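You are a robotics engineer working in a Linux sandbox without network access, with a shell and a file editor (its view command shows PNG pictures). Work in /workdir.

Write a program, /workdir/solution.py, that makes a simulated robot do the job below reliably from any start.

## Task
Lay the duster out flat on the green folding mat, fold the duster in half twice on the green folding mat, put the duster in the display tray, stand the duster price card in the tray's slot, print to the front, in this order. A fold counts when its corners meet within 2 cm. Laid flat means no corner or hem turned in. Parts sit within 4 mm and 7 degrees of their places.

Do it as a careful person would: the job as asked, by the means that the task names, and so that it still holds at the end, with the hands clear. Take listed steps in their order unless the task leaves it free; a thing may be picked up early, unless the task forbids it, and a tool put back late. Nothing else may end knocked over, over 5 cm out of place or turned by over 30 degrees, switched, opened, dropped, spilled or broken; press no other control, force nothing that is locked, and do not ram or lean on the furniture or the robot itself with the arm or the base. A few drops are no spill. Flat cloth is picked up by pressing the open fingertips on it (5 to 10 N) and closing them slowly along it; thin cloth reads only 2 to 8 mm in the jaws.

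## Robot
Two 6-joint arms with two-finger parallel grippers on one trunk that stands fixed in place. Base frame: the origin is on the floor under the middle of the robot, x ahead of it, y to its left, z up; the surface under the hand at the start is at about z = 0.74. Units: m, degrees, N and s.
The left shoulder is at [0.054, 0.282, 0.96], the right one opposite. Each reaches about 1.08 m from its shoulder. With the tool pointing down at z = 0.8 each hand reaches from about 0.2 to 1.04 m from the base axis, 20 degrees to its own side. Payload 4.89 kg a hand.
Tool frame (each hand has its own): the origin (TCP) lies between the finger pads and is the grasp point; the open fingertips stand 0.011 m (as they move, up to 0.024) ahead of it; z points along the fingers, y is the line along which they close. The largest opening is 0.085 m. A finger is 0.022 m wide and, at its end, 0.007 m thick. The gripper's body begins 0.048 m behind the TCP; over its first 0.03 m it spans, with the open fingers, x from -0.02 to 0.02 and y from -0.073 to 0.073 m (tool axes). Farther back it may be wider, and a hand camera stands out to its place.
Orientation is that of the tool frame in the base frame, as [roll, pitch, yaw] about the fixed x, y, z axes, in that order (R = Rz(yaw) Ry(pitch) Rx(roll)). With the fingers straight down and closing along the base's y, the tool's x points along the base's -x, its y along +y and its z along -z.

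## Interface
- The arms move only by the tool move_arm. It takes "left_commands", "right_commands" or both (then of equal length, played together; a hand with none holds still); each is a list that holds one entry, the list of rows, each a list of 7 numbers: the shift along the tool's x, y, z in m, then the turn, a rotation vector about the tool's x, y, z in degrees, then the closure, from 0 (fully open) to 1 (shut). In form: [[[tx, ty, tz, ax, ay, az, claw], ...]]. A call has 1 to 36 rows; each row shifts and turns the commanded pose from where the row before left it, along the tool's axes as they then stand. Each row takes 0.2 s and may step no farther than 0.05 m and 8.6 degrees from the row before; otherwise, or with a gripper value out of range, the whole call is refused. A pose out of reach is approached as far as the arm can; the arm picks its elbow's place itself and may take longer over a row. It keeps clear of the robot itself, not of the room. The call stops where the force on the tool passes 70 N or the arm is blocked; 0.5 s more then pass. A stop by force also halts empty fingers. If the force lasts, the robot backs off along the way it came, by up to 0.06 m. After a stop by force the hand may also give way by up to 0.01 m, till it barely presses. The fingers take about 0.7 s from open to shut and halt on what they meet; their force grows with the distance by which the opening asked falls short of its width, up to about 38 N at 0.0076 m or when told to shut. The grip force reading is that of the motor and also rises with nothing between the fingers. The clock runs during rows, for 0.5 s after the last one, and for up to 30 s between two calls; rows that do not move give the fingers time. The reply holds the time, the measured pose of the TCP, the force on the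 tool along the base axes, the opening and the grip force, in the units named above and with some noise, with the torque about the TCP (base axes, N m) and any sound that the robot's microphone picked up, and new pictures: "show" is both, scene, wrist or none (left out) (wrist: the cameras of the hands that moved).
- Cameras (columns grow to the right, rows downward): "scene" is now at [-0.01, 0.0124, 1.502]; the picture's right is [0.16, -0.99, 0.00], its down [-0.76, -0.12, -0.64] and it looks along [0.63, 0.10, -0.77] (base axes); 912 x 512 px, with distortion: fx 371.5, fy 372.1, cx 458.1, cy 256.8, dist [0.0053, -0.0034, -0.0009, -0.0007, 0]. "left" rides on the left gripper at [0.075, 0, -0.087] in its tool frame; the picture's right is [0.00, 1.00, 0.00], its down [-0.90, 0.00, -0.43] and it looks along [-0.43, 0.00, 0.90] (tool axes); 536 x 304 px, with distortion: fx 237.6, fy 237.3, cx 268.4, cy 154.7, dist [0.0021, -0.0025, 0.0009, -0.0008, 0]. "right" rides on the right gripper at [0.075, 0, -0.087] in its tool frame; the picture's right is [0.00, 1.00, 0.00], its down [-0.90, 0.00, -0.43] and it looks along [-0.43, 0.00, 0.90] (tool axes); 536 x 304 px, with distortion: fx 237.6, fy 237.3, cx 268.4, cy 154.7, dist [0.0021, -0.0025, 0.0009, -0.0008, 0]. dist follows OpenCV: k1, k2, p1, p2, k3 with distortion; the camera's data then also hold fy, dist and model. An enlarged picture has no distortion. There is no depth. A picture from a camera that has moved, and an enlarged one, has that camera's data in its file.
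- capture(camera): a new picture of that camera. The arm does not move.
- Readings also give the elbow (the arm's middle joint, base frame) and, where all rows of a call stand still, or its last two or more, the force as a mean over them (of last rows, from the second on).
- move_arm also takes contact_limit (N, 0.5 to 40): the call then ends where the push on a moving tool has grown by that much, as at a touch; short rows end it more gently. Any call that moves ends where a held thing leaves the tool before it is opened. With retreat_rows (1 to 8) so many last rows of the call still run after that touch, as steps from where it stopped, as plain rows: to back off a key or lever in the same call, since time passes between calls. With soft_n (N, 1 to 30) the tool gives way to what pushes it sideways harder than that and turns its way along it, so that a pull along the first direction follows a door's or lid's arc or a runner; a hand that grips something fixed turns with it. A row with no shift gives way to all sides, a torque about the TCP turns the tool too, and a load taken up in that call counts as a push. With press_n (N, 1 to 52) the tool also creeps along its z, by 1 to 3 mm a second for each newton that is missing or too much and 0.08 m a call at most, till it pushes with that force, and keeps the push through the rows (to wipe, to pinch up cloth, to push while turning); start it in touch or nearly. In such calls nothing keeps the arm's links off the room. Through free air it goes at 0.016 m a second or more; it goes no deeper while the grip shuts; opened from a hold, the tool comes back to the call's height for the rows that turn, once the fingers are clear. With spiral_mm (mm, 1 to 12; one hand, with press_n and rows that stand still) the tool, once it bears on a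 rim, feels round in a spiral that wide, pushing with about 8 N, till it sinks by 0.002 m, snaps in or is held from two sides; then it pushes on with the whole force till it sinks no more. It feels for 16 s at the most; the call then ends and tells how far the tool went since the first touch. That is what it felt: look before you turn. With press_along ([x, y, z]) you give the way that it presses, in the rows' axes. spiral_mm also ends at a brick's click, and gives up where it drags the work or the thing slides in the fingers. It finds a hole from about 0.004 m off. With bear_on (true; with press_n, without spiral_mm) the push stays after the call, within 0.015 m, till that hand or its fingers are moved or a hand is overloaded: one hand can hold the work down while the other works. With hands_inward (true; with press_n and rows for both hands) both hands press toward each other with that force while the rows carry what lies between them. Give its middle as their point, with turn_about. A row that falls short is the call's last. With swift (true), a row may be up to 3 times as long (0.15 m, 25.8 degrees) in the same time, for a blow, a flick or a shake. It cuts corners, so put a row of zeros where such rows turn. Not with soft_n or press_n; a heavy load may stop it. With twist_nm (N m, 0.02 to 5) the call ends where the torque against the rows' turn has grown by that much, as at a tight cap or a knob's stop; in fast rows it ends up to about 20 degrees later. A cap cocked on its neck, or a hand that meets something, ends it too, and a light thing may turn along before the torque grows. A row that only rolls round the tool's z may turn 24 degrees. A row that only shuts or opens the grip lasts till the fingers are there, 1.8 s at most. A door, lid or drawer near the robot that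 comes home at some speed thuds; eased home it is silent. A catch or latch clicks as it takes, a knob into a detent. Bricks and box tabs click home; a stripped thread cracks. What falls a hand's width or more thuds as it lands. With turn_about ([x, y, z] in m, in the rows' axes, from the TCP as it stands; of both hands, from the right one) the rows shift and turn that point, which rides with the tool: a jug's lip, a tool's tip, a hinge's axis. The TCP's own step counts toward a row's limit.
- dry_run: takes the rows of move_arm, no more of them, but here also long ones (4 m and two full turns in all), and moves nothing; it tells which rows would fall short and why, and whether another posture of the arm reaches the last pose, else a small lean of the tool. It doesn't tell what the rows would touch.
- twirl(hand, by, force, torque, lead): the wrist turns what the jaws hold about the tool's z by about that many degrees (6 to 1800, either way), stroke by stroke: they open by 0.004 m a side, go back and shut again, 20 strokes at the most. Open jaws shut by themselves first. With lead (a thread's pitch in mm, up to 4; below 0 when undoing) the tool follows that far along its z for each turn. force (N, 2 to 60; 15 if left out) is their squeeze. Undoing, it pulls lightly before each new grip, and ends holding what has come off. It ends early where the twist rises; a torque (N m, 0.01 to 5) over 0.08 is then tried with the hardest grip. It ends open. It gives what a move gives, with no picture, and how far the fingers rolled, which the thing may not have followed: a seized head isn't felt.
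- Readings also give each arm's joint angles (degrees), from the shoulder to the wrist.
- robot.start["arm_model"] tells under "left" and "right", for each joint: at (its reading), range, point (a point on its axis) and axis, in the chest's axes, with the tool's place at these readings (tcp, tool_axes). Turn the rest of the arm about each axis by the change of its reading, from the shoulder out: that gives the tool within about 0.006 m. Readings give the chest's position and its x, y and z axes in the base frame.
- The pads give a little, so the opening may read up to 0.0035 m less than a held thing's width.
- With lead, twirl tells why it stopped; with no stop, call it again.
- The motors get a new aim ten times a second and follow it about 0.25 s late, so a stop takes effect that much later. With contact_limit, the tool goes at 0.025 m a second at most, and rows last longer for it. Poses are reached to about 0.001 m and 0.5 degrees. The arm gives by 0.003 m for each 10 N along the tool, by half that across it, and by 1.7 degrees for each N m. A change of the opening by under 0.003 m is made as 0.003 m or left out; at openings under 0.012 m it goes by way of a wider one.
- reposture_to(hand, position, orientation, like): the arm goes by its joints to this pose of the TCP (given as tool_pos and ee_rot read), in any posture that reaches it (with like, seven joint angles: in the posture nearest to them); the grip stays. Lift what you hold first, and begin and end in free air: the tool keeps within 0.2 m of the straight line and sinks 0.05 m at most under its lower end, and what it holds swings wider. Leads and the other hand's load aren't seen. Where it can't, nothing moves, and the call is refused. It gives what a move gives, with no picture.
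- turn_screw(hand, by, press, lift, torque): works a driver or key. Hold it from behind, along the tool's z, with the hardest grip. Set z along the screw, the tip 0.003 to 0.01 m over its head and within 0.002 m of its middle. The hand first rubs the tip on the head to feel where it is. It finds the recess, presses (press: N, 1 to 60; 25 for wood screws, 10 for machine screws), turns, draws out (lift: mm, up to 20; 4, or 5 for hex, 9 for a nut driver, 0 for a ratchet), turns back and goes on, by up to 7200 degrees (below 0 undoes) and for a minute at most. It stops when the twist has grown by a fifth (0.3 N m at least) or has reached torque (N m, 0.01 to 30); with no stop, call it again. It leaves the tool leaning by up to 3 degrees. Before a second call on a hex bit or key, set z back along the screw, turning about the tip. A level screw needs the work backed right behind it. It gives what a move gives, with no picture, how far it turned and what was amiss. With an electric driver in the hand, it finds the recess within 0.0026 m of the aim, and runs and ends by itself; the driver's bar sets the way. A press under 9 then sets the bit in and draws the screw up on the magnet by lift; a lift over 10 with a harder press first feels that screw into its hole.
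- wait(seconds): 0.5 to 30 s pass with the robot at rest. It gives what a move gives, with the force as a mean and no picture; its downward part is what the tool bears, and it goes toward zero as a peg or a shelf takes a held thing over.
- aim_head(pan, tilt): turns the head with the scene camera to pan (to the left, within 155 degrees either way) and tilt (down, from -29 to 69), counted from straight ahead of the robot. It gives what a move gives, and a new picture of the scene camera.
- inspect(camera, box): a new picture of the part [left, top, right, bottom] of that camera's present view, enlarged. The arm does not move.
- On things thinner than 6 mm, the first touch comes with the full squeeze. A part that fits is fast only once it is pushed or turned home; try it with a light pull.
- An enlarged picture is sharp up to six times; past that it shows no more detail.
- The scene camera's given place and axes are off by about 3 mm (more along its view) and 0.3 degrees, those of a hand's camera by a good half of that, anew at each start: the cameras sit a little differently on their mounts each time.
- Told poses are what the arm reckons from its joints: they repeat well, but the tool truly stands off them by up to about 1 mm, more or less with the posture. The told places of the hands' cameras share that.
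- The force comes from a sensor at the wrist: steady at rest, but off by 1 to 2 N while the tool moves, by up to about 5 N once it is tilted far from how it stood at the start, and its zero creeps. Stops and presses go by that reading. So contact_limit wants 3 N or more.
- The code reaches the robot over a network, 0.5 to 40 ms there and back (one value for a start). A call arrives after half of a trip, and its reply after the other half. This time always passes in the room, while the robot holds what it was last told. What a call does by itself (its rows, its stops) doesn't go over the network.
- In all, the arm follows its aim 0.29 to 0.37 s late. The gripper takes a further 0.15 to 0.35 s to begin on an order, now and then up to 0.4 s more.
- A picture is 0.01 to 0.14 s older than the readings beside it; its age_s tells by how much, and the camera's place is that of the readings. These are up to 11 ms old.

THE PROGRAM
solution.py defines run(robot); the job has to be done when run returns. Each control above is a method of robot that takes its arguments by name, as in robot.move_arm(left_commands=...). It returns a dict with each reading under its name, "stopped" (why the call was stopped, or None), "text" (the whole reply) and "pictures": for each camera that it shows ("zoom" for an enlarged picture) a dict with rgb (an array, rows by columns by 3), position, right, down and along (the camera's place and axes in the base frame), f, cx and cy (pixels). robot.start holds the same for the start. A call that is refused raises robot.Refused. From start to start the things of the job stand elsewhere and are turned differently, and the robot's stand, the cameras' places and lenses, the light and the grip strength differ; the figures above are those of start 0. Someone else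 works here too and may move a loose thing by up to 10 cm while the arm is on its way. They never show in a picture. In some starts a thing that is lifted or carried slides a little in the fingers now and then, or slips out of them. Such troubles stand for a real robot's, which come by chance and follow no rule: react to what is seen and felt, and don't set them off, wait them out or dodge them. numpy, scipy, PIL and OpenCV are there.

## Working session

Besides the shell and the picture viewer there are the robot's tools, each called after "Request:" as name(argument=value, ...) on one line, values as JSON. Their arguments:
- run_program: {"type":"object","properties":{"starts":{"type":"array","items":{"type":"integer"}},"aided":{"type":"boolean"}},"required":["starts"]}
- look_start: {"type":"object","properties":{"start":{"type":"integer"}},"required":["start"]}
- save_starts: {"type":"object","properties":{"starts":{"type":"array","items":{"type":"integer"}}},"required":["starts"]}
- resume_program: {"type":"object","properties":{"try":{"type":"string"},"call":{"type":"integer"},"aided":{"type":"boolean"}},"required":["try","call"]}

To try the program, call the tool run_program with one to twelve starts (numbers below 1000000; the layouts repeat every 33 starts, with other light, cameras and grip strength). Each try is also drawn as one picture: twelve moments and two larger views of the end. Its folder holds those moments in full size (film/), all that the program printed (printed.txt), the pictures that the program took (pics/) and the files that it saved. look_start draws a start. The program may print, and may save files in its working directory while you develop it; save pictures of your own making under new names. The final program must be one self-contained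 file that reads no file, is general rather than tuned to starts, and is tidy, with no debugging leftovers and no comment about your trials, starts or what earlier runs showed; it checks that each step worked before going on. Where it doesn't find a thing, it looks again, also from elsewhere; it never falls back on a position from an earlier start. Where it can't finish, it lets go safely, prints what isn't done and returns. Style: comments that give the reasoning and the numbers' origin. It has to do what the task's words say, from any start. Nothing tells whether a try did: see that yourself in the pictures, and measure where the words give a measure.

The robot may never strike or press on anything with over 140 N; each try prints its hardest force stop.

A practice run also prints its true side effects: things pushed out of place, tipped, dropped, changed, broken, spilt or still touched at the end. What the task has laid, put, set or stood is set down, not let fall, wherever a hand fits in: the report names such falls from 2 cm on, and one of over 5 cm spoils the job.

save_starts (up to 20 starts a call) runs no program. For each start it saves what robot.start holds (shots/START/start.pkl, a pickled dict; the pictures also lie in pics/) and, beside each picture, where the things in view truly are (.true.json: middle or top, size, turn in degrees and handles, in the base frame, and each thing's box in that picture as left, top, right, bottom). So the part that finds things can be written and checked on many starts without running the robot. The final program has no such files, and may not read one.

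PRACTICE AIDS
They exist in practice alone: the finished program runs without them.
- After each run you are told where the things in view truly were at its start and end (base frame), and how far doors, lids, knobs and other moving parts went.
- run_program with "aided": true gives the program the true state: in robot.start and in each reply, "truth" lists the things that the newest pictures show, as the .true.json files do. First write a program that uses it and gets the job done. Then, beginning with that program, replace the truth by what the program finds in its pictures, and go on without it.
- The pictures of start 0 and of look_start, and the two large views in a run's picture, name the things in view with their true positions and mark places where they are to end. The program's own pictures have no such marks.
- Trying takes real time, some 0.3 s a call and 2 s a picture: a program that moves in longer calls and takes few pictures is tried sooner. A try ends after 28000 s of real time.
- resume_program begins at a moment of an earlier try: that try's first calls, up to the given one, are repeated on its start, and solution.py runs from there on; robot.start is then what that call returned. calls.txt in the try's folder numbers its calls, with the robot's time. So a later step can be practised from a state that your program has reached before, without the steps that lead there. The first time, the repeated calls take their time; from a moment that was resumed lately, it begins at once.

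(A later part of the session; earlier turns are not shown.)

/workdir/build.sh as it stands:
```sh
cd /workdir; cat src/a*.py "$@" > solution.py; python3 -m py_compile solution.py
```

```bash
cd /workdir; cat src/a4.py
```

```text
# ---------------------------------------------------------------- looking round, and the hands' basic moves

Grasp = namedtuple('Grasp', 'spot heading lean swing', defaults=(ZERO, 0.))


class Hands(Arms):
    def __init__(self, robot):
        super().__init__(robot)
        self.tray = self.stand = None
        self.span, self.grips = 0., {}
        self.doubted = ZERO + 9      # where the duster lay when a close view last failed to match
        self.mount = {}      # each hand's camera in its tool frame
        for h in HANDS:
            view = View(robot.start['pictures'][h], self)
            view.eye, view.axes = (view.eye - self.at(h)) @ self.tool(h), view.axes @ self.tool(h)
            self.mount[h] = view

    def zoom(self, hand, places):
        """An enlarged view of these places from the hand's camera."""
        camera = self.mount[hand]
        at = camera.pixels((np.asarray(places) - self.at(hand)) @ self.tool(hand))
        size = np.array(camera.rgb.shape[1::-1])
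        low = np.clip(at.min(0), 0, size - 20)
        high = np.clip(at.max(0), low + 20, size)
        picture = self.robot.inspect(camera=hand, box=[int(x) for x in (*low, *high)])['pictures']['zoom']
        keep(self, picture)  #D
        return View(picture, self)

    def shown(self, hand):
        keep(self, self.now['pictures'][hand])  #D
        return View(self.now['pictures'][hand], self)

    def set_frame(self, middle, turn):
        self.origin = self.origin + self.frame @ middle
        self.frame = self.frame @ Rotation.from_euler('z', turn, degrees=True).as_matrix()

    def find_work(self):
        """Sets the work frame on the mat: x toward the tray, y away from the table's front."""
        picture = self.robot.start['pictures']['scene']
        for pan in (0, -35, 35, -70, 70, None):
            mat = find_mat(View(picture, self), point(0.65, 0), (0.6, 1.0))
            if mat or pan is None:
                break
            # The hands may be in the way, so they are drawn back before the head looks round.
            self.move({h: [Pose(point(0.35, -SIDE[h] * 0.5, 0.35), -SIDE[h] * 30)] for h in HANDS})
            picture = self.robot.aim_head(pan=pan, tilt=45)['pictures']['scene']
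        if not mat:
            raise Setback('the green mat is nowhere to be seen')
        self.set_frame(*mat)
        self.near, self.far = sorted(HANDS, key=lambda h: norm(self.base(h)))
        self.look_out(show='wrist')
        mat = find_mat(self.shown(self.near), ZERO, 0.5)
        print('mat', mat)  #D
        if mat and norm(mat[0]) < 0.03:
            self.set_frame(*mat)

    def facing(self, hand, place):
        """The side of the mat that the hand looks along when it looks away from its shoulder."""
        return 90 * round(bearing(place - self.base(hand)) / 90)

    def look_out(self, **options):
        """One hand goes high over the mat and the other over the tray's side of it, leaning clear of the first."""
        mat, side = point(0, 0.01), point(0.32, 0.03)
        lean = ZERO if self.far == 'right' else 25 * Y
        self.move({self.near: [self.gaze(self.near, mat, 0.58, self.facing(self.near, mat))],
                   self.far: [self.gaze(self.far, side, 0.55, self.facing(self.far, side), lean)]},
                  opening=JAW, rest=1, **options)

    def look_beside(self, hand):
        """Notes where tray and card stand are now."""
        view = self.zoom(hand, box((0.08, 0.52), (-0.25, 0.38), (0,)))
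        self.tray = find_tray([view], point(0.33, 0)) or self.tray
        self.stand = find_stand([view], point(0.33, 0.1)) or self.stand
        return view

    def survey(self):
        """Looks at everything, and gives the duster."""
        self.look_out()
        self.look_beside(self.far)
        # Two halves, one after the other along the picture's short side, give about 1 mm a pixel.
        along = toward(self.facing(self.near, ZERO))
        views = [self.zoom(self.near, placed(box(part, (-0.25, 0.25), (0,)), Thing(ZERO, bearing(along))))
                 for part in ((-0.24, 0.04), (0.03, 0.33))]
        duster = find_duster(Patch(views, point(0, 0.03, CLOTH), 0.32))
        seen(self, duster, views)  #D
        if duster and duster.middle[0] < 0.19:
            return duster
        # Else it is on the tray's side, or farther off: then it is found in the cameras' whole pictures first.
        for hand in (self.far, self.near):
            whole = View(self.robot.capture(camera=hand)['pictures'][hand], self)
            rough = find_duster(Patch([whole], point(0.1, 0.05, 4 * CLOTH), (0.55, 0.4), 0.002))
            if rough:
                views = [self.zoom(hand, np.vstack([rough.rim - 0.04, rough.rim + 0.04]) * [1, 1, 0])]
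                duster = find_duster(Patch(views, rough.middle, 0.25)) or rough
                seen(self, duster, views, 'tray')  #D
                return duster
        raise Setback('the duster is nowhere to be seen')

    def clearance(self, pose, opening):
        """The hand's distance from tray, card and stand, and from the goods beyond the mat's other side."""
        middles, radii = hand_balls(pose, opening)
        blocks = [(Thing(point(-0.46, 0), 0), point(0.2, 0.6, 0.11))]
        if self.tray:
            slot = Thing(placed(SLOT_BACK * Y, self.tray), self.tray.turn)
            blocks += [(Thing(placed(0.108 * toward(a), self.tray), self.tray.turn + a), point(0.003, 0.11, RIM))
                       for a in (0, 90, 180, 270)] + [(slot, point(0.055, 0.006, SLOT_TOP))]
        if self.stand:
            blocks += [(self.stand, point(0.06, 0.025, STAND_TOP)), (self.stand, point(0.05, 0.003, CARD_TOP))]
        gaps = []
        for thing, half in blocks:
            along = toward(thing.turn)
            outside = np.abs((middles - thing.at) @ np.array([along, across(along), UP]).T) - half
            gaps.append((np.linalg.norm(outside.clip(0), axis=1) - radii).min())
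        return min(gaps)

    def stance(self, hand, grasp, opening, play=0, splay=ZERO):
        """The pose for a grasp: either way round, turned by up to play and tilted as reach and neighbours ask.

        Of splay, a further lean, only the part counts that leaves both fingers equally low."""
        options = []
        for turn in np.arange(-play, play + 1, 15):
            for heading in (grasp.heading + turn, grasp.heading + turn + 180):
                wanted = grasp.lean + toward(heading) * (splay @ toward(heading))
                for tilt in (0, 10, -10, 20, -20, 30, -30):
                    try:
                        pose = self.reach(hand, grasp.spot, heading, wanted + tilt * toward(heading), opening,
                                          square=opening > 0, most=max(45, norm(grasp.lean) + 8))
                    except Setback:
                        continue
                    twist, gap = self.twist(hand, pose), self.clearance(pose, opening)
                    wound = max(abs(twist), abs(twist + grasp.swing - turn))
                    if wound < 155 and gap > -0.002:
                        cost = (norm(pose.lean - grasp.lean - splay) + 0.6 * abs(turn) + 3000 * max(0.008 - gap, 0)
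                                + 0.3 * max(wound - 115, 0) + 0.02 * abs(twist - self.twist(hand, self.pose(hand))))
                        options.append((cost, len(options), pose))
        if not options:
            raise Setback(f'the {hand} hand cannot get at the duster there')
        return min(options)[2]

    def above(self, hand, spot, pose, opening):
        return self.reach(hand, spot - 0.1 * axes(pose)[:, 2] + 0.01 * UP, *pose[1:], opening, most=70)

    def close_in(self, duster, spots, poses, opening):
        """Hovers over the spots and looks: gives how far off the close views show them."""
        self.move({h: [self.above(h, spots[h], pose, opening)] for h, pose in poses.items()}, opening=opening, rest=1, show='wrist')
        offsets = {h: duster.offset(self.shown(h), spots[h]) for h in poses}
        # A high heap looks different from near by; so the second time in one place the survey is believed.
        if any(offset is None for offset in offsets.values()) and norm(duster.middle - self.doubted) > 0.006:
            self.doubted = duster.middle
            raise Changed('the duster no longer lies where it was seen')
        return {h: ZERO if offset is None else offset for h, offset in offsets.items()}

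    def touch_down(self, poses, opening):
        """The last rows are short, as the arm cuts corners and the cloth may lie higher than thought."""
        if not self.move({h: [shifted(p, z * UP) for z in (0.03, 0.01, 0)] for h, p in poses.items()}, opening=opening):
            raise Setback('a hand did not get down to the duster')

    def squeeze(self, hands, opening, force):
        """Presses the open fingertips on, shuts them in 2 s and lifts a little; gives the hands that hold nothing."""
        stopped = self.grip(hands, [opening] * 5 + list(np.linspace(opening, 0, 11)[1:]) + [0] * 3, press_n=force)
        for _ in range(2):      # a pleat that gives way between the pads ends the call early
            if stopped or max(self.width(h) for h in hands) > 0.012:
                stopped = self.grip(hands, [0] * 6, press_n=force)
        self.rise(hands, 0.012)
        print(' squeeze', [self.width(h) for h in hands])  #D
        return [h for h in hands if self.width(h) < 0.0011]

    def stances(self, grasps, opening, play=0):
        """Poses for the grasps. Where the arms would meet, the hands lean apart."""
        middle = np.mean([grasp.spot for grasp in grasps.values()], 0)
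        for splay in (0, 15, 30):
            poses = {h: self.stance(h, grasp, opening, play, splay * unit(middle - grasp.spot)) for h, grasp in grasps.items()}
            if len(poses) == 1 or not self.meet({h: [self.above(h, grasps[h].spot, p, opening), p] for h, p in poses.items()}):
                return poses
        raise Setback('the arms would be in each other\'s way')

    def can(self, grasps, opening, play=0):
        try:
            return bool(self.stances(grasps, opening, play))
        except Setback:
            return False

    def pinch(self, duster, grasps, opening, force, play=0):
        """Pinches the duster up at each grasp. After a miss the hand tries wider and farther in."""
        poses = self.stances(grasps, opening, play)
        print(' stance', *[(h, round(p.heading), p.lean[:2].round()) for h, p in poses.items()])  #D
        offsets = self.close_in(duster, {h: grasp.spot for h, grasp in grasps.items()}, poses, opening)
        poses = {h: shifted(poses[h], offsets[h]) for h in poses}
        for _ in range(3):
            self.touch_down(poses, opening)
            empty = self.squeeze(list(poses), opening, force)
            if not empty:
                return
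            poses = {h: shifted(poses[h], 0.01 * toward(grasps[h].heading) + 0.004 * UP) for h in empty}
            opening = min(opening + 0.01, 0.075)
        raise Setback('the duster could not be pinched up')

    def line(self):
        """The middle of the line from the left hand's fingertips to the right one's, and its bearing."""
        left, right = (self.tips(h) for h in HANDS)
        return (left + right) / 2, bearing(right - left)

    def lift(self, height, span=None, **options):
        """Notes how the hands hold the duster, relative to that line, and lifts it."""
        (x, y, _), turn = self.line()
        self.span = span or norm(level(self.tips('right') - self.tips('left')))
        self.grips = {h: self.pose(h).heading - turn for h in HANDS}
        self.carry([(x, y, height, turn)], **options)

    def holding(self, hand, station, splay, lean):
        """The hand's pose with that line at a station (x, y, z, bearing); splay leans the fingers toward each other."""
        *middle, turn = station
        along = SIDE[hand] * toward(turn)
        return self.reach(hand, middle + along * self.span / 2, self.grips[hand] + turn, lean - splay * along)

    def carry(self, stations, splay=0, lean=ZERO, step=0.03, **options):
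        """Takes the line through stations. The fingers lean as asked, or less where tray or card are in the way."""
        def poses(station, splay):
            options = [[self.holding(h, station, splay, share * lean) for h in HANDS] for share in np.linspace(1, 0, 6)]
            return max(options, key=lambda pair: min(0.006, *(self.clearance(pose, 0.03) for pose in pair)))
        for more in (0, 12, 24):
            ways = dict(zip(HANDS, zip(*(poses(station, splay + more) for station in stations))))
            if not self.meet(ways):
                break
        if more: print('  splay more', more)  #D
        arrived = self.move(ways, step, **options)
        self.keep_duster()
        if not arrived:
            raise Setback('the hands could not follow their way')

    def keep_duster(self):
        if not all(map(self.holds, HANDS)):
            raise Setback('the duster slipped from the fingers')

    def tauten(self, tension, most):
        """Moves the hands apart till the cloth between them pulls with tension, or they are most apart."""
        line = unit(level(self.tips('right') - self.tips('left')))

        def pull(more):
            self.move({h: [shifted(self.pose(h), SIDE[h] * line * more / 2)] for h in HANDS}, rest=2)
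            self.keep_duster()
            trace.append(f"{(self.tips('right') - self.tips('left')) @ line:.3f}:{(self.force('left') - self.force('right')) @ line / 2:.1f}")  #D
            return (self.force('left') - self.force('right')) @ line / 2
        # The readings' zero creeps, so it is taken anew where giving slack no longer lowers them.
        zero = (self.force('left') - self.force('right')) @ line / 2
        for _ in range(4):
            if zero < 0.8:
                break
            before, zero = zero, pull(-0.008)
            if before - zero < 0.5:
                break
        felt = 0.
        for _ in range(16):
            self.span = (self.tips('right') - self.tips('left')) @ line
            if abs(felt - tension) < 0.8 or (felt < tension and self.span > most):
                break
            more = 0.01 if felt < 0.4 else 0.004 if felt < tension else -min(0.001 * (1 + felt - tension), 0.01)
            felt = pull(more) - zero
        print(' taut', round(zero, 1), *trace); trace.clear()  #D

    def let_go(self, hands, opening):
        self.grip(hands, [opening] * 3)
        self.move({h: [self.aside(h, by * UP - 0.03 * self.tool(h)[:, 2]) for by in (0, 0.06)] for h in hands})

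    def stroke(self, poses, ways, force, opening=0., pace=0.03):
        """Presses the fingertips on the cloth and draws them along ways, at pace m a second."""
        self.touch_down(poses, opening)
        count = min(int(max(norm(way) for way in ways.values()) / (0.2 * pace)) + 2, 29)
        rows = {}
        for h, way in ways.items():
            shift = way @ self.tool(h)
            # Rows that all but stand still give the pressure time to build, and the arm time to arrive.
            rows[h] = [[*step, 0, 0, 0, 1 - opening / JAW] for step in
                       [unit(shift) * 0.0002] * 5 + [shift / count] * count + [unit(shift) * 0.0002] * 2]
        self.send(rows, press_n=force)
        self.rise(poses, 0.05)
```

```bash
cd /workdir; cat src/a5.py src/a6.py
```

```text
# ---------------------------------------------------------------- laying the duster out
#
# The cloth keeps its bends, even when it hangs. What does undo them is the table's front edge:
# a hem that is drawn up over it comes out straight.

EDGE = -0.21         # that edge, a little in front of the mat


# One round of moves: up over the edge by two corners, then hem after hem; six times over if need be.
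ROUND = (['up', FRONT] + [RIGHT] * 3) * 6


class Layer(Hands):
    def __init__(self, robot):
        super().__init__(robot)
        self.plan, self.tried, self.shakes = list(ROUND), [], 0

    def open_out(self, duster):
        """The next move toward laying the duster flat. When the plan has run out, it is shaken out for a new round."""
        spread = duster.area / DUSTER ** 2
        if abs(duster.middle[0]) > 0.17:
            self.plan = []
        if self.plan and spread > 0.5 and (duster.rim[:, 1] < EDGE + 0.01).sum() > 50:
            print('PULL')  #D
            return self.pull_back(duster)
        while self.plan and self.plan[0] != 'up' and spread < 0.66:      # the hems are not yet where they can be told
            self.plan.pop(0)
        if not self.plan:
            print('SHAKE')  #D
            self.plan = list(ROUND)
            return self.shake_out(duster)
        move = self.plan.pop(0)
        print('UP' if move == 'up' else f'OFF {move}')  #D
        return self.draw_up(duster) if move == 'up' else self.draw_off(duster, move)

    def draw_up(self, duster):
        """Hangs the duster by its best two corners in front of the table and draws it up over the edge."""
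        for pair in duster.handles(self.ahead(), self.tried)[:12]:
            grasps = {h: Grasp(corner.at + 0.016 * corner.inward, bearing(corner.inward), ZERO,
                               wrap(bearing(-Y - SIDE[h] * X) - bearing(corner.inward))) for h, corner in zip(HANDS, pair)}
            if self.can(grasps, 0.065, play=30):
                break
        else:
            print('SHAKE')  #D
            return self.shake_out(duster)
        self.pinch(duster, grasps, 0.065, 5, play=30)
        self.lift(0.07)
        self.span = min(self.span - 0.005, 0.275)
        self.grips = {h: g.heading + g.swing + 180 * round(wrap(self.pose(h).heading - g.heading) / 180)
                      for h, g in grasps.items()}
        self.carry([(0, -0.05, 0.33, 0), (0, EDGE - 0.07, 0.35, 0)], step=0.04, rest=2)
        self.tauten(2.5, 0.32)
        self.carry([(0, EDGE - 0.07, 0.06, 0), (0, -0.15, 0.03, 0)], step=0.04)
        self.carry([(0, 0.105, 0.025, 0), (0, 0.135, 0.002, 0)], lean=30 * Y)
        self.tried = [self.tips(h) for h in HANDS]
        self.let_go(HANDS, 0.05)

    def draw_off(self, duster, hem):
        """Hangs the duster over the mat by the red line next to a hem, and trails it till that hem overhangs the edge."""
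        back = toward(duster.square.turn + 90 * (hem + 1))
        edges = {'left': duster.crossing((hem - 1) % 4, 0.89), 'right': duster.crossing(hem + 1, 0.11)}
        self.pinch(duster, {h: Grasp(edge + 0.014 * inward - 0.017 * back + CLOTH * UP, bearing(inward), ZERO, -90 * hem)
                            for h, (edge, inward) in edges.items()}, 0.055, 7)
        self.lift(0.05)
        turn = self.line()[1]
        # While it is turned to the front it keeps to the tray's side, where the right hand reaches it well.
        swing = [(0.08 * np.sin(np.radians(turn * k)), 0.14 - 0.16 * k, 0.3 - 0.08 * k * k, turn * k)
                 for k in np.linspace(1, 0, 2 + int(abs(turn) / 30))]
        self.carry(swing, step=0.04, rest=2)
        self.tauten(2, self.span + 0.02)
        keep(self, self.robot.inspect(camera='scene', box=self.sbox(0.2, 0.36))['pictures']['zoom'], 'hang0')  #D
        # The lower hem touches at a height of 0.27 m. It is dragged from then on: pushed down, it would turn under.
        self.carry([(0, y, z, 0) for y, z in ((0.12, 0.284), (0, 0.247), (-0.09, 0.16), (-0.17, 0.07), (EDGE - 0.02, 0.01))])
        self.let_go(HANDS, 0.05)

    def pull_back(self, duster):
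        """Slides the duster to the middle of the mat, with a finger on each end of its back hem."""
        right, left = duster.ends[2:]
        line = unit(right - left)
        middle = (left + right) / 2 - across(line) * DUSTER / 2
        spots = {h: end + 0.025 * (-across(line) - SIDE[h] * line) + 0.003 * UP for h, end in zip(HANDS, (left, right))}
        ways = {h: placed(spot - middle, Thing(ZERO, -bearing(line))) - spot for h, spot in spots.items()}
        poses = {}
        for h in HANDS:      # each hand leans as much as the farther end of its way needs
            far = max(ZERO, ways[h], key=lambda way: norm(spots[h] + way - self.base(h)))
            poses[h] = shifted(self.stance(h, Grasp(spots[h] + far, self.pose(h).heading), 0, 45), -far)
        self.move({h: [self.reach(h, spots[h] + 0.07 * UP, *p[1:])] for h, p in poses.items()}, opening=0)
        self.stroke(poses, ways, 4)

    def shake_out(self, duster):
        """Hangs the duster from one corner, so that its folds fall open. Pinched well inside, only the top layer comes up."""
        corners = sorted(duster.corners(), key=lambda corner: -corner.merit)[:3]
        first = self.shakes // 2 % 3      # a corner that has not served twice gives way to the next best
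        corners = corners[first:] + corners[:first] + [Corner(duster.middle, X, 0)]
        self.shakes += 1
        for corner, hand in itertools.product(corners, (self.near, self.far)):
            grasp = Grasp(level(corner.at) + 0.045 * corner.inward + 4 * CLOTH * UP, bearing(corner.inward))
            if self.can({hand: grasp}, 0.045, play=45):
                self.park(OTHER[hand])
                self.pinch(duster, {hand: grasp}, 0.045, 5, play=45)
                return self.trail(hand)
        raise Setback('no hand can get at the duster')

    def trail(self, hand):
        """Lifts the duster clear with one hand, its diagonal being 0.45 m, and trails it down across the mat."""
        way = toward(30)
        spots = [point(*self.tips(hand)[:2], 0.46)] + [point(0.14, 0.1, height) - run * way for run, height in
                                                       ((0.33, 0.46), (0.22, 0.33), (0.11, 0.2), (0.03, 0.07), (0, 0.015))]
        outs = [level(spot - self.base(hand)) for spot in spots]
        spots = [spot - unit(out) * max(norm(out) - 0.95, 0) for spot, out in zip(spots, outs)]      # kept within reach
        self.move({hand: [self.reach(hand, spot, self.pose(hand).heading, most=70) for spot in spots]}, step=0.035)
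        self.let_go([hand], 0.05)

    def park(self, hand):
        """Draws the hand back toward its shoulder; the left one also turns off to its own side."""
        out = bearing(-self.base(hand)) + 40 * (hand == 'left')
        self.move({hand: [self.aside(hand, max(0.3 - self.tips(hand)[2], 0) * UP + 0.1 * unit(level(self.base(hand)))),
                          Pose(level(self.base(hand)) + 0.4 * toward(out) + 0.35 * UP, out)]})

    def put_back(self):
        """After a setback: the duster is let go where it lies, or else trailed down onto the mat by one hand."""
        holding = [h for h in (self.near, self.far) if self.holds(h)]
        if any(self.tips(h)[2] > 0.08 or self.tips(h)[1] < EDGE + 0.05 for h in holding):
            self.let_go([OTHER[holding[0]]], 0.05)
            self.park(OTHER[holding[0]])
            self.trail(holding[0])
        else:
            self.let_go(HANDS, 0.05)


# ---------------------------------------------------------------- folding
#
# Each fold is made by lifting the duster by the two ends of the fold-to-be. The halves then hang
# level with each other, and stay so as the duster is trailed down onto the mat.

HANG = 0.185         # a half of the duster hangs free from this height
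TWO_LAYERS = 0.0026  # the jaws read up to this with a pleat of only one layer in them


class Folder(Layer):
    def drape(self, start, turn, travel, low, opening, splay=0, rolls=(30, 35)):
        """Trails the duster down from above start; rolls are how far the fingers lean back at first and at last.

        Its hems touch from a height of 0.15 to 0.12 m. That stretch is as shallow as the way allows, or they
        would turn under; the rest is a quarter circle that keeps the lower half dragging."""
        way = toward(turn - 90)
        path = ((0, 0.152), (travel - 0.115, 0.115), (travel - 0.07, 0.083), (travel - 0.035, 0.045),
                (travel - 0.01, 0.02), (travel, low))
        stations = [(*(start + run * way + height * UP), turn) for run, height in path]
        self.carry(stations[:3], splay, -rolls[0] * way, step=0.02)
        self.carry(stations[3:], splay, -rolls[1] * way, step=0.02)
        self.let_go(HANDS, opening)

    def fold_once(self, duster):
        """Leaves the fold toward the tray and the hems away from it."""
        edges = {'left': duster.crossing(LEFT), 'right': duster.crossing(RIGHT)}
        self.pinch(duster, {h: Grasp(edge + 0.014 * inward + CLOTH * UP, bearing(inward), ZERO, 90)
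                            for h, (edge, inward) in edges.items()}, 0.055, 7)
        self.lift(HANG, step=0.025)
        self.tauten(2, self.span + 0.02)
        middle, turn = self.line()
        start = point(-0.015, -0.02)
        self.carry([(*(middle + (start + HANG * UP - middle) * k), turn + (90 - turn) * k)
                    for k in np.linspace(0, 1, 7)[1:]], step=0.025, rest=3)
        self.tauten(2, self.span + 0.01)
        # The way down begins as far off as the right hand reaches.
        first = max(self.base('right')[0] - 1.045, -0.075)
        self.drape(point(first, start[1]), 90, 0.165 - first, 0.008, 0.04, rolls=(30, 25))

    def stagger(self, duster):
        """Slides the upper hem back at its middle till a strip of the lower one lies bare; gives the new view and that width."""
        for _ in range(4):
            edge, inward = duster.crossing(LEFT)
            # The upper layer's first red line tells where its hem is. If that layer juts out, the whole is wider.
            bare = duster.red_line(edge + 0.02 * across(inward), -0.04 * across(inward), np.linspace(0.03, 0.075, 46)) - MARGIN
            hidden = 2 * max((duster.crossing(RIGHT)[0] - edge) @ inward - DUSTER / 2, 0) * (bare < 0.003)
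            print('  bare', round(bare, 4), round(hidden, 4))  #D
            if bare > 0.008:
                return duster, bare
            spot = edge + (bare + 0.022) * inward + 0.005 * UP
            pose = self.stance('left', Grasp(spot, bearing(inward)), 0.055)
            pose = shifted(pose, self.close_in(duster, {'left': spot}, {'left': pose}, 0.055)['left'])
            self.stroke({'left': pose}, {'left': (0.016 - bare + hidden) * inward}, 3, 0.055, pace=0.015)
            duster = self.survey()
            if duster.folds() != 1:
                break
        raise Setback('the upper layer would not slide back')

    def fold_again(self, duster):
        """Leaves the second fold toward the front.

        Fingers pressed on two layers draw up only the upper one. So that one is slid back, and the left hand
        pinches the bare strip of the lower one, whose ridge then carries both. The right hand closes on that ridge."""
        duster, bare = self.stagger(duster)
        (edge, _), (loop, _) = duster.crossing(LEFT), duster.crossing(RIGHT)
        inward = unit(loop - edge)
        spot = loop - 0.006 * inward + 0.005 * UP
        pose = self.stance('right', Grasp(spot, bearing(-inward), -14 * inward), 0.05)
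        pose = shifted(pose, self.close_in(duster, {'right': spot}, {'right': pose}, 0.05)['right'])
        strip = edge + (0.45 * bare + 0.01) * inward
        self.pinch(duster, {'left': Grasp(strip + CLOTH * UP, bearing(inward), 30 * inward)}, 0.055, 7)
        # Lifted by 0.035 m, the ridge runs right across to the first fold. The upper layer alone reads 2 mm.
        for height, deeper in ((0.035, 0), (0.05, 0.006)):
            self.move({'left': [self.reach('left', strip + 0.004 * inward + height * UP, *self.pose('left')[1:])]}, step=0.015, rest=1)
            self.touch_down({'right': shifted(pose, -deeper * inward)}, 0.05)
            self.squeeze(['right'], 0.05, 5)
            if self.width('right') >= TWO_LAYERS:
                break
            self.grip(['right'], [0.05] * 3)
        else:
            raise Spoilt('the right hand did not get both layers')
        keep(self, self.robot.capture(camera='right')['pictures']['right'], 'taken')  #D
        self.lift(0.06, norm(self.tips('left') - self.tips('right')) - 0.004, splay=18, step=0.015)
        self.tauten(1.2, self.span + 0.02)
        self.lay_square()

    def lay_square(self):
        (x, y, _), turn = self.line()
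        start = point(0.09, 0.15)
        self.carry([(x, y, HANG, turn), (*start[:2], HANG, 0)], 18, step=0.025, rest=3)
        keep(self, self.robot.inspect(camera='scene', box=self.sbox())['pictures']['zoom'], 'hang2')  #D
        self.drape(start, 0, 0.275, 0.012, 0.025, 18, (20, 35))

    def scoop(self, duster):
        """Takes the ends of the second fold and lifts the duster by them.

        A finger drawn over the top would shift the upper half. So the hands lean far over: the upper
        finger comes straight down, while the lower one slides along the mat and under the fold."""
        line = unit(duster.ends[1] - duster.ends[0])
        back = across(line)
        roll, openings = 32 * back, np.linspace(0.04, 0, 8)
        spots = {h: duster.edge(end - SIDE[h] * 0.02 * line, back) for h, end in zip(HANDS, duster.ends)}
        poses = {h: self.stance(h, Grasp(spots[h] + 0.023 * back, bearing(-SIDE[h] * line), roll - SIDE[h] * 14 * line), 0)
                 for h in HANDS}
        # Seen from an upright hand, the fold's height does not shift its place across the fold.
        offsets = self.close_in(duster, spots, {h: p._replace(lean=-SIDE[h] * 14 * line) for h, p in poses.items()}, openings[0])
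        for depth in (0.023, 0.028):
            ways = {}
            for h, pose in poses.items():
                lower = axes(pose)[:, 1] * -np.sign(axes(pose)[2, 1])
                ways[h] = [on_tips(spots[h] + (depth + offsets[h] @ back) * back + level(lower) * o / 2, *pose[1:], o) for o in openings]
            self.touch_down({h: shifted(ways[h][0], -0.015 * back) for h in ways}, openings[0])
            self.move(ways, step=0.008, opening=openings, rest=3)
            if max(map(self.width, HANDS)) > 0.008:
                self.grip(HANDS, [0] * 4)
            print(' squeeze', [self.width(h) for h in HANDS], self.force('left'), self.force('right'))  #D
            poses = {h: pose for h, pose in poses.items() if self.width(h) < TWO_LAYERS}
            if not poses:
                break
            self.let_go(list(poses), openings[0])
        else:
            raise Spoilt('the fold could not be picked up')
        self.lift(0.02, splay=14, lean=roll, step=0.02)
        middle, turn = self.line()
        self.carry([(*(middle + run * back)[:2], z, turn) for run, z in ((0.03, 0.08), (0.08, 0.16), (0.1, 0.2))], 14, step=0.025)
        print(' held', [self.width(h) for h in HANDS], self.force('left') - self.force('right'))  #D
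        if self.width('left') < TWO_LAYERS:
            raise Spoilt('the inner layer has dropped out')

    def pat(self, duster, corners):
        """Presses down corners that have curled up, which they do by as much as 0.015 m."""
        for k in corners:
            inward = unit(duster.ends[k - 1] - duster.ends[k]) + unit(duster.ends[k - 3] - duster.ends[k])
            spot = duster.ends[k] + 0.012 * inward + 0.006 * UP
            hand = min(HANDS, key=lambda h: norm(spot - self.base(h)))
            pose = self.stance(hand, Grasp(spot, bearing(inward) + 90), 0.01, play=45)
            self.move({hand: [self.above(hand, spot, pose, 0.01)]}, opening=0.01)
            self.stroke({hand: pose}, {hand: -0.002 * inward}, 4, 0.01)

    def lay_again(self, duster):
        """Hanging once more lets a layer that was slid back come forward again."""
        self.scoop(duster)
        self.lay_square()

    def carry_to_tray(self, duster):
        """Lifts the duster by the ends of its second fold and trails it down into the tray."""
        if self.tray is None:
            raise Setback('the tray is not in view')
        self.scoop(duster)
        # It hangs 0.015 m inside the back wall, and the fingers open as far inside the front one.
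        self.carry([(*placed(point(0, 0.06, 0.22), self.tray), self.tray.turn)], 14, step=0.025, rest=2, show='wrist')
        if not tray_stays(self.shown('right'), self.tray):
            raise Setback('the tray has been moved')
        self.carry([(*placed(point(0, 0.088, 0.18), self.tray), self.tray.turn)], 14, step=0.02)
        self.drape(placed(point(0, 0.088, 0.002), self.tray), self.tray.turn, 0.166, 0.012, 0.025, 14, (0, 20))

    def in_tray(self, duster):
        ends = placed(duster.ends - self.tray.at, Thing(ZERO, -self.tray.turn)) if self.tray else np.ones((1, 3))
        return np.abs(ends[:, :2]).max() < 0.107
```

```bash
cd /workdir; cat src/a7.py src/a8.py; cat dev/log.py dev/k2.py dev/k10.py; cat dev/sm.py
```

```text
# ---------------------------------------------------------------- the price card

GRIP_DEPTH = 0.022   # how far the fingertips come down the card's faces


class Clerk(Folder):
    def watch(self, place, turn):
        """The left hand's pose for a view of a card's face at place, from in front and clear of the right hand."""
        return self.gaze('left', place, 0.3, turn + 90, 38 * toward(turn + 90))

    def hover(self, find, thing, offset):
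        """Takes the right hand to offset from the thing, following it if it has been moved; gives where it is now."""
        for _ in range(4):
            self.move({'right': [self.reach('right', placed(offset, thing), thing.turn + 180)]}, step=0.03, rest=2, show='wrist')
            before, thing = thing, find([self.shown('right')], thing.at)
            if thing is None:
                break
            if norm(thing.at - before.at) < 0.012 and abs(thing.turn - before.turn) < 8:
                return thing
        raise Setback('card stand or tray is not where it was seen')

    def take_card(self):
        if self.stand is None:
            raise Setback('the card stand is not in view')
        self.move({'left': [self.watch(placed(point(0, SLOT_BACK, 0.07), self.tray), self.tray.turn)]})
        self.grip(['right'], [0.04])
        self.stand = self.hover(find_stand, self.stand, (CARD_TOP + 0.05) * UP)
        print(' stand', self.stand, err(self, 'card stand', self.stand))  #D
        pose = self.reach('right', self.stand.at + (CARD_TOP - GRIP_DEPTH) * UP, self.stand.turn + 180, most=0)
        if not self.move({'right': [shifted(pose, 0.035 * UP), pose]}, step=0.015, opening=0.03):
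            raise Setback('the hand did not get down to the card')
        self.grip(['right'], [0.015, 0.005, 0, 0, 0])
        self.rise(['right'], 0.075, step=0.015)
        self.keep_card()

    def keep_card(self):
        if not self.holds('right'):
            raise Setback('the card is not in the fingers')

    def settle(self, pose):
        """Poses are reached to a millimetre, but read to a tenth of it: so the rest is made good in small steps."""
        for _ in range(5):
            self.move({'right': [pose]}, step=0.02, rest=1)
            if norm(level(self.at('right') - pose.at)) < 0.0003 and abs(wrap(self.pose('right').heading - pose.heading)) < 0.25:
                break
        self.keep_card()

    def aim_card(self):
        """The pose in which the card's lower edge just enters the slot.

        Card and slot are measured in the same picture each time, so the cameras' own errors drop out."""
        along, back = toward(self.tray.turn), toward(self.tray.turn + 90)
        slot = placed(point(0, SLOT_BACK, SLOT_TOP), self.tray)
        held = CARD_HEIGHT - GRIP_DEPTH
        pose = on_tips(slot + (held + 0.025) * UP + 0.012 * back, self.tray.turn + 180)
        self.move({'left': [self.watch(slot + 0.022 * UP, self.tray.turn)], 'right': [pose]}, step=0.02, rest=2)
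        self.keep_card()
        # From the front: where the card's lower edge is along the slot, how high it is, and how it is tilted.
        view = self.zoom('left', slot + box((-0.085, 0.085), (-0.02, 0.03), (-0.01, 0.11)) @ np.array([along, back, UP]))
        ends = find_slot(view, self.tray)
        face = Patch([view], self.tips('right') - 0.015 * UP, (0.08, 0.07), 0.0005, along, UP)
        mask = card_mask(face)
        if ends is None or mask is None or abs(norm(ends[1] - ends[0]) - SLOT_LENGTH) > 0.005:
            raise Setback('card and slot are not both in view')
        (x, z, _), sides, tilt = bounding_box((face.outline(mask) - self.tips('right')) @ np.array([along, UP, back]).T)
        if abs(sides - (CARD_LENGTH, CARD_HEIGHT)).max() > 0.008:
            raise Setback('the card is not held square')
        if not printed(face, mask):
            raise Setback('the card\'s print faces away')
        x, z, _ = placed(point(x, z), Thing(ZERO, -tilt))
        pose = on_tips(self.tips('right'), pose.heading, -tilt * along)
        spot = self.tips('right') + along * ((ends.mean(0) - self.tips('right')) @ along - x)
        spot[2] = SLOT_TOP + CARD_HEIGHT / 2 - z
        print(' face', round(x, 4), round(z, 4), round(tilt, 1), sides, (ends.mean(0) - slot) * 1000)  #D
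        pose = Pose(spot - tip_length(0) * axes(pose)[:, 2], pose.heading, pose.lean)
        # From above, edge-on: how far the card is behind the slot, and how the slot runs.
        self.move({'right': [shifted(pose, 0.005 * UP)]}, step=0.02, rest=2)
        self.keep_card()
        view = self.zoom('right', slot + box((-0.065, 0.065), (-0.03, 0.04), (0,)) @ np.array([along, back, UP]))
        ends = find_slot(view, self.tray)
        top = Patch([view], point(*self.at('right')[:2], SLOT_TOP + 0.005), (0.065, 0.007), 0.0003, along, back)
        yellow = (np.minimum(top.r, top.g) - top.b).clip(0) * (top.hue() > 0.85)
        edge = top.places[(yellow > 0.5 * yellow.max()) & ((top.places - slot) @ along > 0.025)]
        if ends is None or len(edge) < 50:
            raise Setback('card and slot are not both in view')
        way = unit(ends[1] - ends[0])
        heading = bearing(-way)
        # The card's middle, from its near end and the hand's heading.
        middle = edge.mean(0) + toward(self.pose('right').heading) * ((edge.mean(0) - slot) @ along)
        print(' top', round((middle - self.at('right')) @ back * 1000, 1), round((ends.mean(0) - slot) @ back * 1000, 1), round(wrap(heading - 180), 2))  #D
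        behind = (middle - ends[0]) @ across(way)
        now = self.at('right')
        return Pose(pose.at + across(way) * ((now - pose.at) @ across(way) - behind), heading, pose.lean)

    def slot_card(self):
        """Lowers the card into the slot, feeling for it if it lands on the rim, and lets go once it is seated."""
        self.move({'right': [self.reach('right', placed(point(0, SLOT_BACK + 0.012, 0.13), self.tray), self.tray.turn + 180)]}, step=0.03)
        self.keep_card()
        for _ in range(3):
            pose = self.aim_card()
            pose = shifted(pose, P.get('off', ZERO))  #D
            self.settle(shifted(pose, 0.005 * UP))
            home = shifted(pose, -(SLOT_DEPTH + 0.006) * UP)
            self.move({'right': [home]}, step=0.003, contact_limit=4)
            print(' tap', (self.at('right') - pose.at) * 1000, self.now['stopped'])  #D
            if pose.at[2] - self.at('right')[2] < 0.01 and self.holds('right'):
                self.send({'right': [[0, 0, 0, 0, 0, 0, 1]] * 3}, press_n=4, spiral_mm=2.5)
                print(' spiral', (self.at('right') - pose.at) * 1000, self.now['stopped'], self.now['text'][:200])  #D
            self.keep_card()
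            if pose.at[2] - self.at('right')[2] > 0.01:
                self.grip(['right'], [0.02] * 3)
                self.rise(['right'], 0.08)
                return
            self.rise(['right'], 0.03)
        raise Setback('the card would not go into the slot')

    def card_stands(self):
        """Whether the card is seen in the slot: upright, sunk to the slot's floor, and with its print to the front."""
        slot, along = placed(point(0, SLOT_BACK, SLOT_TOP), self.tray), toward(self.tray.turn)
        self.move({'left': [self.watch(slot + 0.022 * UP, self.tray.turn)]}, rest=1)
        view = self.zoom('left', placed(box((-0.085, 0.085), (-0.02, 0.03), (-0.01, 0.11)), Thing(slot, self.tray.turn)))
        face = Patch([view], slot + 0.04 * UP, (0.08, 0.045), 0.0005, along, UP)
        mask = card_mask(face)
        if mask is None:
            return False
        (x, z, _), sides, tilt = bounding_box((face.outline(mask) - slot) @ np.array([along, UP, across(along)]).T)
        print(' stands', round(x, 4), round(z, 4), sides, round(tilt, 1), printed(face, mask))  #D
        shown = CARD_HEIGHT - SLOT_DEPTH
        return (max(abs(x), abs(z - shown / 2)) < 0.008 and abs(sides - (CARD_LENGTH, shown)).max() < 0.008
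                and abs(tilt) < 4 and printed(face, mask))


# ---------------------------------------------------------------- the job

GAP = 0.014          # of the 0.02 m that the corners may be apart, the layers' heights take the rest


class Job(Clerk):
    def duster_steps(self):
        """Looks before every move and takes the next step from what it sees, so a step that failed is done over."""
        earned = 0      # how many folds there may be: one more than were last seen, in order, on the mat
        setbacks, step = 0, None
        patted = False  #D
        for _ in range(P.get('moves', 90)):
            plan = list(self.plan)
            try:
                duster = self.survey()
                folds = duster.folds()
                gap = duster.gap() if folds == 2 else 0
                if folds == 2: print('  gap', round(gap, 4))  #D
                if P.get('spoil') == (folds, earned): P['spoil'] = folds = None; print('SPOIL')  #D
                if folds == 0 and 'spoil' in P and not P['spoil']: return  #D
                if folds and folds <= earned and not patted:  #D
                    print('PAT'); patted = True; self.pat(duster, (0, 3) if folds == 1 else (3,)); continue  #D
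                patted = False  #D
                if earned == 3 and folds == 2 and gap < GAP and self.in_tray(duster):
                    return
                if folds is None or folds > earned or np.abs(duster.ends[:, :2]).max() > 0.2 or setbacks > 2:
                    step = self.open_out
                elif gap >= GAP:
                    step = self.open_out if step == self.lay_again else self.lay_again
                else:
                    step = (self.fold_once, self.fold_again, self.carry_to_tray)[folds]
                if step == self.open_out:
                    earned = 0
                else:
                    earned, self.plan = folds + 1, []
                    print('STEP', folds, 'again' * (step == self.lay_again))  #D
                step(duster)
                setbacks = 0
            except Changed as change:
                print('Setback:', change)
                self.plan = plan
            except Setback as setback:
                print('Setback:', setback)
                setbacks += 1
                if isinstance(setback, Spoilt):
                    earned = 0
                if setbacks > 2:
                    self.plan = []
                self.put_back()
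        raise Setback('the duster is not folded in the tray')

    def card_steps(self):
        for _ in range(6):
            try:
                if self.holds('right'):      # it waits over the stand while the left hand looks for the tray anew
                    self.move({'right': [self.aside('right', 0.03 * UP), self.reach('right', self.stand.at + 0.13 * UP, 180)]}, step=0.03)
                    self.move({'left': [self.gaze('left', self.tray.at, 0.5, 90)]}, rest=1)
                    self.look_beside('left')
                else:
                    self.look_out()
                    self.look_beside(self.far)
                    self.take_card()
                self.slot_card()
                if self.card_stands():
                    return
            except Setback as setback:
                print('Setback:', setback)
        raise Setback('the card does not stand in the slot')

    def give_up(self):
        """Whatever is held is lowered till it touches, and let go there."""
        for h in HANDS:
            if self.holds(h):
                self.move({h: [self.aside(h, -self.tips(h)[2] * UP)]}, step=0.01, contact_limit=3)
        self.let_go(HANDS, 0.04)


def run(robot):
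    job = Job(robot)
    try:
        job.find_work()
        job.duster_steps()
        job.card_steps()
        job.look_out()
        print('The duster lies folded in the tray, and its price card stands in the slot.')
    except (Setback, robot.Refused) as reason:
        print('Not done:', reason)
        job.give_up()


import builtins, time, pickle, traceback
np.set_printoptions(precision=3, suppress=True, linewidth=200)
trace = []; STORE = []; TRUTH = {}; T0 = time.time(); P = {}
def print(*a):
    with open('log.txt', 'a') as f: builtins.print(*a, file=f)
def truth(rep):
    t = rep.get('truth') or []
    if isinstance(t, dict): t = t['things']
    return {x['name']: x for x in t}
class Spy:
    def __init__(s, r): s.r = r; s.start = r.start; s.Refused = r.Refused; s.calls = 0; TRUTH.update(truth(r.start))
    def __getattr__(s, n):
        def call(**k):
            rep = getattr(s.r, n)(**k); s.calls += 1; TRUTH.update(truth(rep)); return rep
        return call
def keep(s, pic, tag=''):
    STORE.append(dict(pic=pic, frame=(s.origin, s.frame), truth=dict(TRUTH), t=s.now['t'], tag=tag, now={k: v for k, v in s.now.items() if k not in ('pictures', 'truth', 'text')}))
def mm(v): return (np.asarray(v) * 1000).round().astype(int)
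def seen(s, d, views, tag='survey'):
    if tag == 'survey':
        for k in (1, 2): STORE[-k]['tag'] = 'survey%d' % (2 - k)
        STORE[-3]['tag'] = 'beside'
    else: STORE[-1]['tag'] = tag
    t = TRUTH.get('duster'); out = []
    if d is not None:
        out += ['folds', d.folds(), 'area', round(d.area / DUSTER ** 2, 2), 'at', mm(d.ends.mean(0)[:2]), d.square.turn, 'sides', mm(np.linalg.norm(np.roll(d.ends, -1, 0) - d.ends, axis=1)), 'bows', mm(d.bows)]
        if d.area > 0.085: out += ['miss', mm(np.linalg.norm(placed(CORNERS, d.square) - d.ends, axis=1))]
    if t:
        o = s.local(t['own_corners']); out += ['| open', t['lies_open'], 'top', mm(t['top_z'] - 0.742)]
        D = np.linalg.norm(o[:, None] - o, axis=-1); side = np.array([D[k, (k + 1) % 4] for k in range(4)])
        out += ['true', mm(side)]
        if side.max() < 0.07: out += ['GAP', mm(D.max()), *mm(o[np.argsort(o[:, 2])] - o.mean(0) * [1, 1, 0])]
    print(tag.upper(), len(STORE), 'call', s.robot.calls, 't', s.now['t'], *out)
def err(s, name, thing):
    t = TRUTH.get(name)
    if t: return ((thing.at - s.local(t.get('centre', t.get('top'))))[:2] * 1000).round(1), round(wrap(thing.turn - t['yaw'] + bearing(s.frame[:, 0])), 1)
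def finish(s):
    pickle.dump(STORE, open('data.pkl', 'wb')); print('END t', s.now['t'], 'real', round(time.time() - T0))
def variant(robot):
    """dev: the layout's number"""
    import json
    me = robot.start['left_tool_pos'] + robot.start['right_tool_pos']
    return int(abs(hash(tuple(me)))) 
def resumed(cls, robot, run):
    """dev: state of an earlier try"""
    now = robot.start; n = int(run.split('start')[-1]); spy = Spy(robot)
    spy.start = pickle.load(open('/workdir/shots/%d/start.pkl' % (n if n < 33 else n % 33), 'rb'))
    s = cls(spy); s.now = now; s.origin, s.frame = pickle.load(open('/workdir/runs/%s/data.pkl' % run, 'rb'))[-1]['frame']
    s.closure = {h: 1 if s.width(h) < 0.009 else float(np.clip(1 - s.width(h) / JAW, 0, 1)) for h in HANDS}
    s.near, s.far = sorted(HANDS, key=lambda h: norm(s.base(h)))
    return s
def start_no(robot):
    import json
    K = json.load(open('/workdir/dev/keys.json')); me = np.array(robot.start['left_tool_pos'] + robot.start['right_tool_pos'])
    return int(min(K, key=lambda k: norm(np.array(K[k]) - me)))
def sbox(s, w=0.13, d=0.2):
    v = View(s.robot.start['pictures']['scene'], s); c = s.line()[0]; at = v.pixels(c + box((-w, w), (-0.1, 0.1), (-d, 0.03)))
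    return [int(x) for x in (*np.clip(at.min(0), 0, [890, 490]), *np.clip(at.max(0), 22, [912, 512]))]
Hands.sbox = sbox
def peek(s):
    if P.get('peek'):
        keep(s, s.robot.inspect(camera='scene', box=s.sbox(0.1, 0.12))['pictures']['zoom'], 'peek'); keep(s, s.robot.inspect(camera='left', box=[140, 80, 400, 280])['pictures']['zoom'], 'peek')
real_run = run
class Job(Job):
    def __init__(s, robot): super().__init__(robot); P['job'] = s
def run(robot):
    P['moves'] = MOVES
    try: real_run(Spy(robot))
    except Exception as e: print('FAIL', traceback.format_exc()[-700:])
    print('CARD', {k: v for k, v in TRUTH.get('duster price card', {}).items() if k in ('centre', 'yaw', 'tilt')})
    finish(P['job'])
MOVES = 14
def run(robot):
    s = resumed(Job, robot, '053_start6')
    P['peek'] = 1
    try:
        d = s.survey(); s.carry_to_tray(d); d = s.survey(); print(d.gap(), s.in_tray(d))
    except Exception as e:
        print('FAIL', traceback.format_exc()[-700:])
    finish(s)
import sys,re,glob
# compact story of each try
for d in sorted(glob.glob('/workdir/runs/%03d_start*'%int(sys.argv[1])),key=lambda d:int(d.split('start')[-1])):
    s=d.split('start')[-1]
    if len(sys.argv)>2 and s not in sys.argv[2].split(','): continue
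    out=[];k=-1
    for l in open(d+'/log.txt'):
        l=l.rstrip()
        if l.startswith(('SURVEY','TRAY')):
            k+=l.startswith('S'); m=re.search(r'folds (\S+) area (\S+)',l); t=re.search(r'true (\[.*?\])',l); tr=''
            if t:
                v=[int(x) for x in t.group(1)[1:-1].split()]
                if min(v)<70: tr=str(sorted(v)[:2] if max(v)>200 else v).replace(' ','')
            g=re.search(r'GAP (\d+)',l)
            if g: tr='<'+g.group(1)+'>'
            out.append((f'{k}:' if l[0]=='S' else 'TRAY:')+(f"{m.group(1)[0]}/{m.group(2)}" if m else 'none')+tr)
        elif l.startswith(("UP","PAT","OFF","PULL","STEP","SHAKE","SPOIL","variant")): out.append(l.replace(' ',''))
        elif 'Setback:' in l and 'raise' not in l: out.append('!'+l.split('Setback:')[1][:42].strip()+'!')
        elif re.match(r'\w*Error',l): out.append('!!'+l[:80])
        elif l.startswith(("Not done","The duster lies","FAIL")): out.append(l[:14].upper())
        elif l.startswith("  gap"): out.append("g%d"%round(1000*float(l.split()[1])))
        elif l.startswith((" tap"," spiral")): out.append(l[1:].split(']')[0].replace('  ',' ')+']')
        elif l.startswith('END'): out.append(l)
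    print(s+':',' '.join(out)); print()
```

```bash
cd /workdir; ls runs | tail -60 | tr '\n' ' '; echo; python3 dev/sm.py 60; nproc
```

```text
051_start165 051_start2 051_start231 051_start26 051_start27 051_start3 051_start32 051_start33 051_start5 051_start66 051_start99 052_start17 052_start18 052_start19 052_start20 053_start1 053_start10 053_start11 053_start12 053_start13 053_start14 053_start16 053_start24 053_start4 053_start6 053_start7 053_start9 054_start0 054_start1 054_start10 054_start13 054_start16 054_start19 054_start2 054_start26 054_start27 054_start3 054_start4 054_start5 055_start6 056_start6 057_start6 058_start6 059_start6 060_start1 060_start13 060_start16 060_start21 060_start22 060_start23 060_start25 060_start28 060_start29 060_start30 060_start31 060_start5 061_start15 061_start8 062_start15 062_start8 
1: 0:N/0.38 UP 1:N/0.9 OFF0 2:N/0.81 PULL 3:0/1.0 STEP0 4:1/0.5[2,7] STEP1 5:1/0.5[7,11] 6:2/0.26<15> g9 STEP2again 7:2/0.26<14> g2 STEP2 8:none<25> TRAY:2/0.25<25> g9 tap [ 0.127  0.14 -16.152] THE DUSTER LIE END t 318.6 real 1470

5: 0:N/0.39 UP 1:N/0.75 OFF0 2:N/0.79 PULL 3:N/0.99 OFF1 4:N/0.85 PULL 5:N/0.91 OFF1 6:N/0.84 PULL 7:0/1.0 STEP0 8:1/0.5[4,5] STEP1 9:1/0.5[3,7] 10:2/0.26<13> g12 STEP2again 11:2/0.26<12> g9 STEP2 12:none<12> TRAY:2/0.26<12> g6 tap [ -0.244 -0.069 -17.  ] THE DUSTER LIE END t 430.1 real 1954

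13: 0:N/0.38 UP 1:N/0.81 OFF0 2:N/0.72 PULL 3:N/0.82 OFF1 4:N/0.86 PULL 5:0/1.01 STEP0 6:1/0.5[2,3] STEP1 7:1/0.5[3,6] 8:2/0.26<9> g8 STEP2 9:none<17> TRAY:2/0.26<17> g8 tap [-0.3  -0.059 0.853] spiral [ -0.866  0.931 -17.647] THE DUSTER LIE END t 321.9 real 1435

16: 0:N/0.34 UP 1:N/0.77 OFF0 2:N/0.72 PULL 3:N/0.88 OFF1 4:N/0.79 PULL 5:0/0.99 STEP0 6:1/0.5[4,7] STEP1 7:1/0.5[4,8] 8:2/0.26<18> g12 STEP2again 9:2/0.25<14> g7 STEP2 10:N/0.04<21> TRAY:2/0.25<21> g3 tap [ -0.598 -0.368 -20.6 ] THE DUSTER LIE END t 368.9 real 1697

21: 0:N/0.34 UP 1:N/0.74 OFF0 2:N/0.76 PULL 3:N/0.95 OFF1 4:N/0.82 PULL 5:0/1.01 STEP0 6:1/0.51[4,11] STEP1 7:1/0.51[5,12] !the right hand did not get both layers! 8:N/0.41[2,22] SHAKE 9:N/0.22[84,43,69,101] UP 10:N/0.41 UP 11:N/0.56 UP 12:N/0.45 UP !the right hand cannot get at the duster t! 13:N/0.45 UP !the right hand cannot get at the duster t! 14:N/0.45 UP !the right hand cannot get at the duster t! NOT DONE: THE  END t 480.8 real 1982

22: 0:N/0.39 UP 1:N/0.86 OFF0 2:N/0.81 PULL 3:0/1.0 STEP0 4:1/0.5[4,15] STEP1 5:1/0.5[4,12] 6:N/0.27<29> SHAKE 7:N/0.29[37,42] UP 8:N/0.32[33,50] UP 9:N/0.43[16,241] UP 10:N/0.41 UP 11:N/0.28 UP 12:N/0.39 UP 13:N/0.38 SHAKE 14:N/0.28[156,44,118,48] UP !the duster no longer lies where it was se! NOT DONE: THE  END t 585.6 real 2625

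23: 0:N/0.34 UP 1:N/0.78 OFF0 2:N/0.8 PULL 3:0/0.99 STEP0 4:1/0.5[13,14] STEP1 5:1/0.5[12,14] 6:2/0.25<14> g2 STEP2 7:N/0.04<17> TRAY:2/0.25<17> g2 tap [ 0.127 -0.294 1.65 ] spiral [ 0.693 -0.294 -16.05 ] THE DUSTER LIE END t 291.7 real 1146

25: 0:N/0.36 UP 1:N/0.78 OFF0 2:N/0.83 PULL 3:0/0.99 STEP0 4:1/0.5[3,4] STEP1 5:1/0.5[7,10] 6:2/0.26<11> g8 STEP2 7:none<20> TRAY:2/0.24<20> g5 tap [-0.184 -0.195 0.8 ] spiral [ 0.452  0.724 -17.1 ] THE DUSTER LIE END t 287.2 real 1210

28: 0:N/0.4 UP 1:N/0.87 OFF0 2:N/0.81 PULL 3:0/1.0 STEP0 4:1/0.5[6,13] STEP1 5:1/0.51[7,16] 6:2/0.25<13> g4 STEP2 7:none<15> TRAY:2/0.25<15> g1 tap [0.505 0.112 1.5 ] spiral [ 0.646 -0.596 -16.6 ] THE DUSTER LIE END t 298.1 real 1246

29: 0:N/0.32 UP 1:N/0.79 OFF0 2:N/0.85 PULL 3:0/1.0 STEP0 4:1/0.5[4,10] STEP1 5:1/0.5[5,15] 6:2/0.26<14> g6 STEP2 7:none<29> TRAY:2/0.25<29> g3 tap [ -0.18  -0.148 -17.55 ] THE DUSTER LIE END t 264.7 real 1176

30: 0:N/0.35 UP 1:N/0.8 OFF0 2:N/0.81 PULL 3:0/1.0 STEP0 4:1/0.5[7,12] STEP1 5:1/0.5[10,17] 6:2/0.26<16> g12 STEP2again 7:2/0.26<35> g4 STEP2 8:none<35> TRAY:2/0.26<35> g1 tap [-0.688 0.103 0.6 ] spiral [ -0.193 -1.099 -17.1 ] THE DUSTER LIE END t 329.8 real 1473

31: 0:N/0.31[41,156] UP 1:N/0.75 OFF0 2:N/0.75 PULL 3:N/0.95 OFF1 4:N/0.79 PULL 5:N/0.93 OFF1 6:N/0.81 PULL 7:0/0.99 STEP0 8:1/0.5[3,7] STEP1 9:1/0.49[3,5] 10:1/0.49[4,7] 11:2/0.26<18> g7 STEP2 12:none<22> TRAY:2/0.26<22> g4 tap [-0.07  0.279 0.25 ] spiral [ 0.708 -1.347 -17.45 ] THE DUSTER LIE END t 418.1 real 1727

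2
```

```bash
cd /workdir; sh build.sh dev/log.py dev/k2.py; tail -3 solution.py
```

```text
    print('CARD', {k: v for k, v in TRUTH.get('duster price card', {}).items() if k in ('centre', 'yaw', 'tilt')})
    finish(P['job'])
MOVES = 14
```

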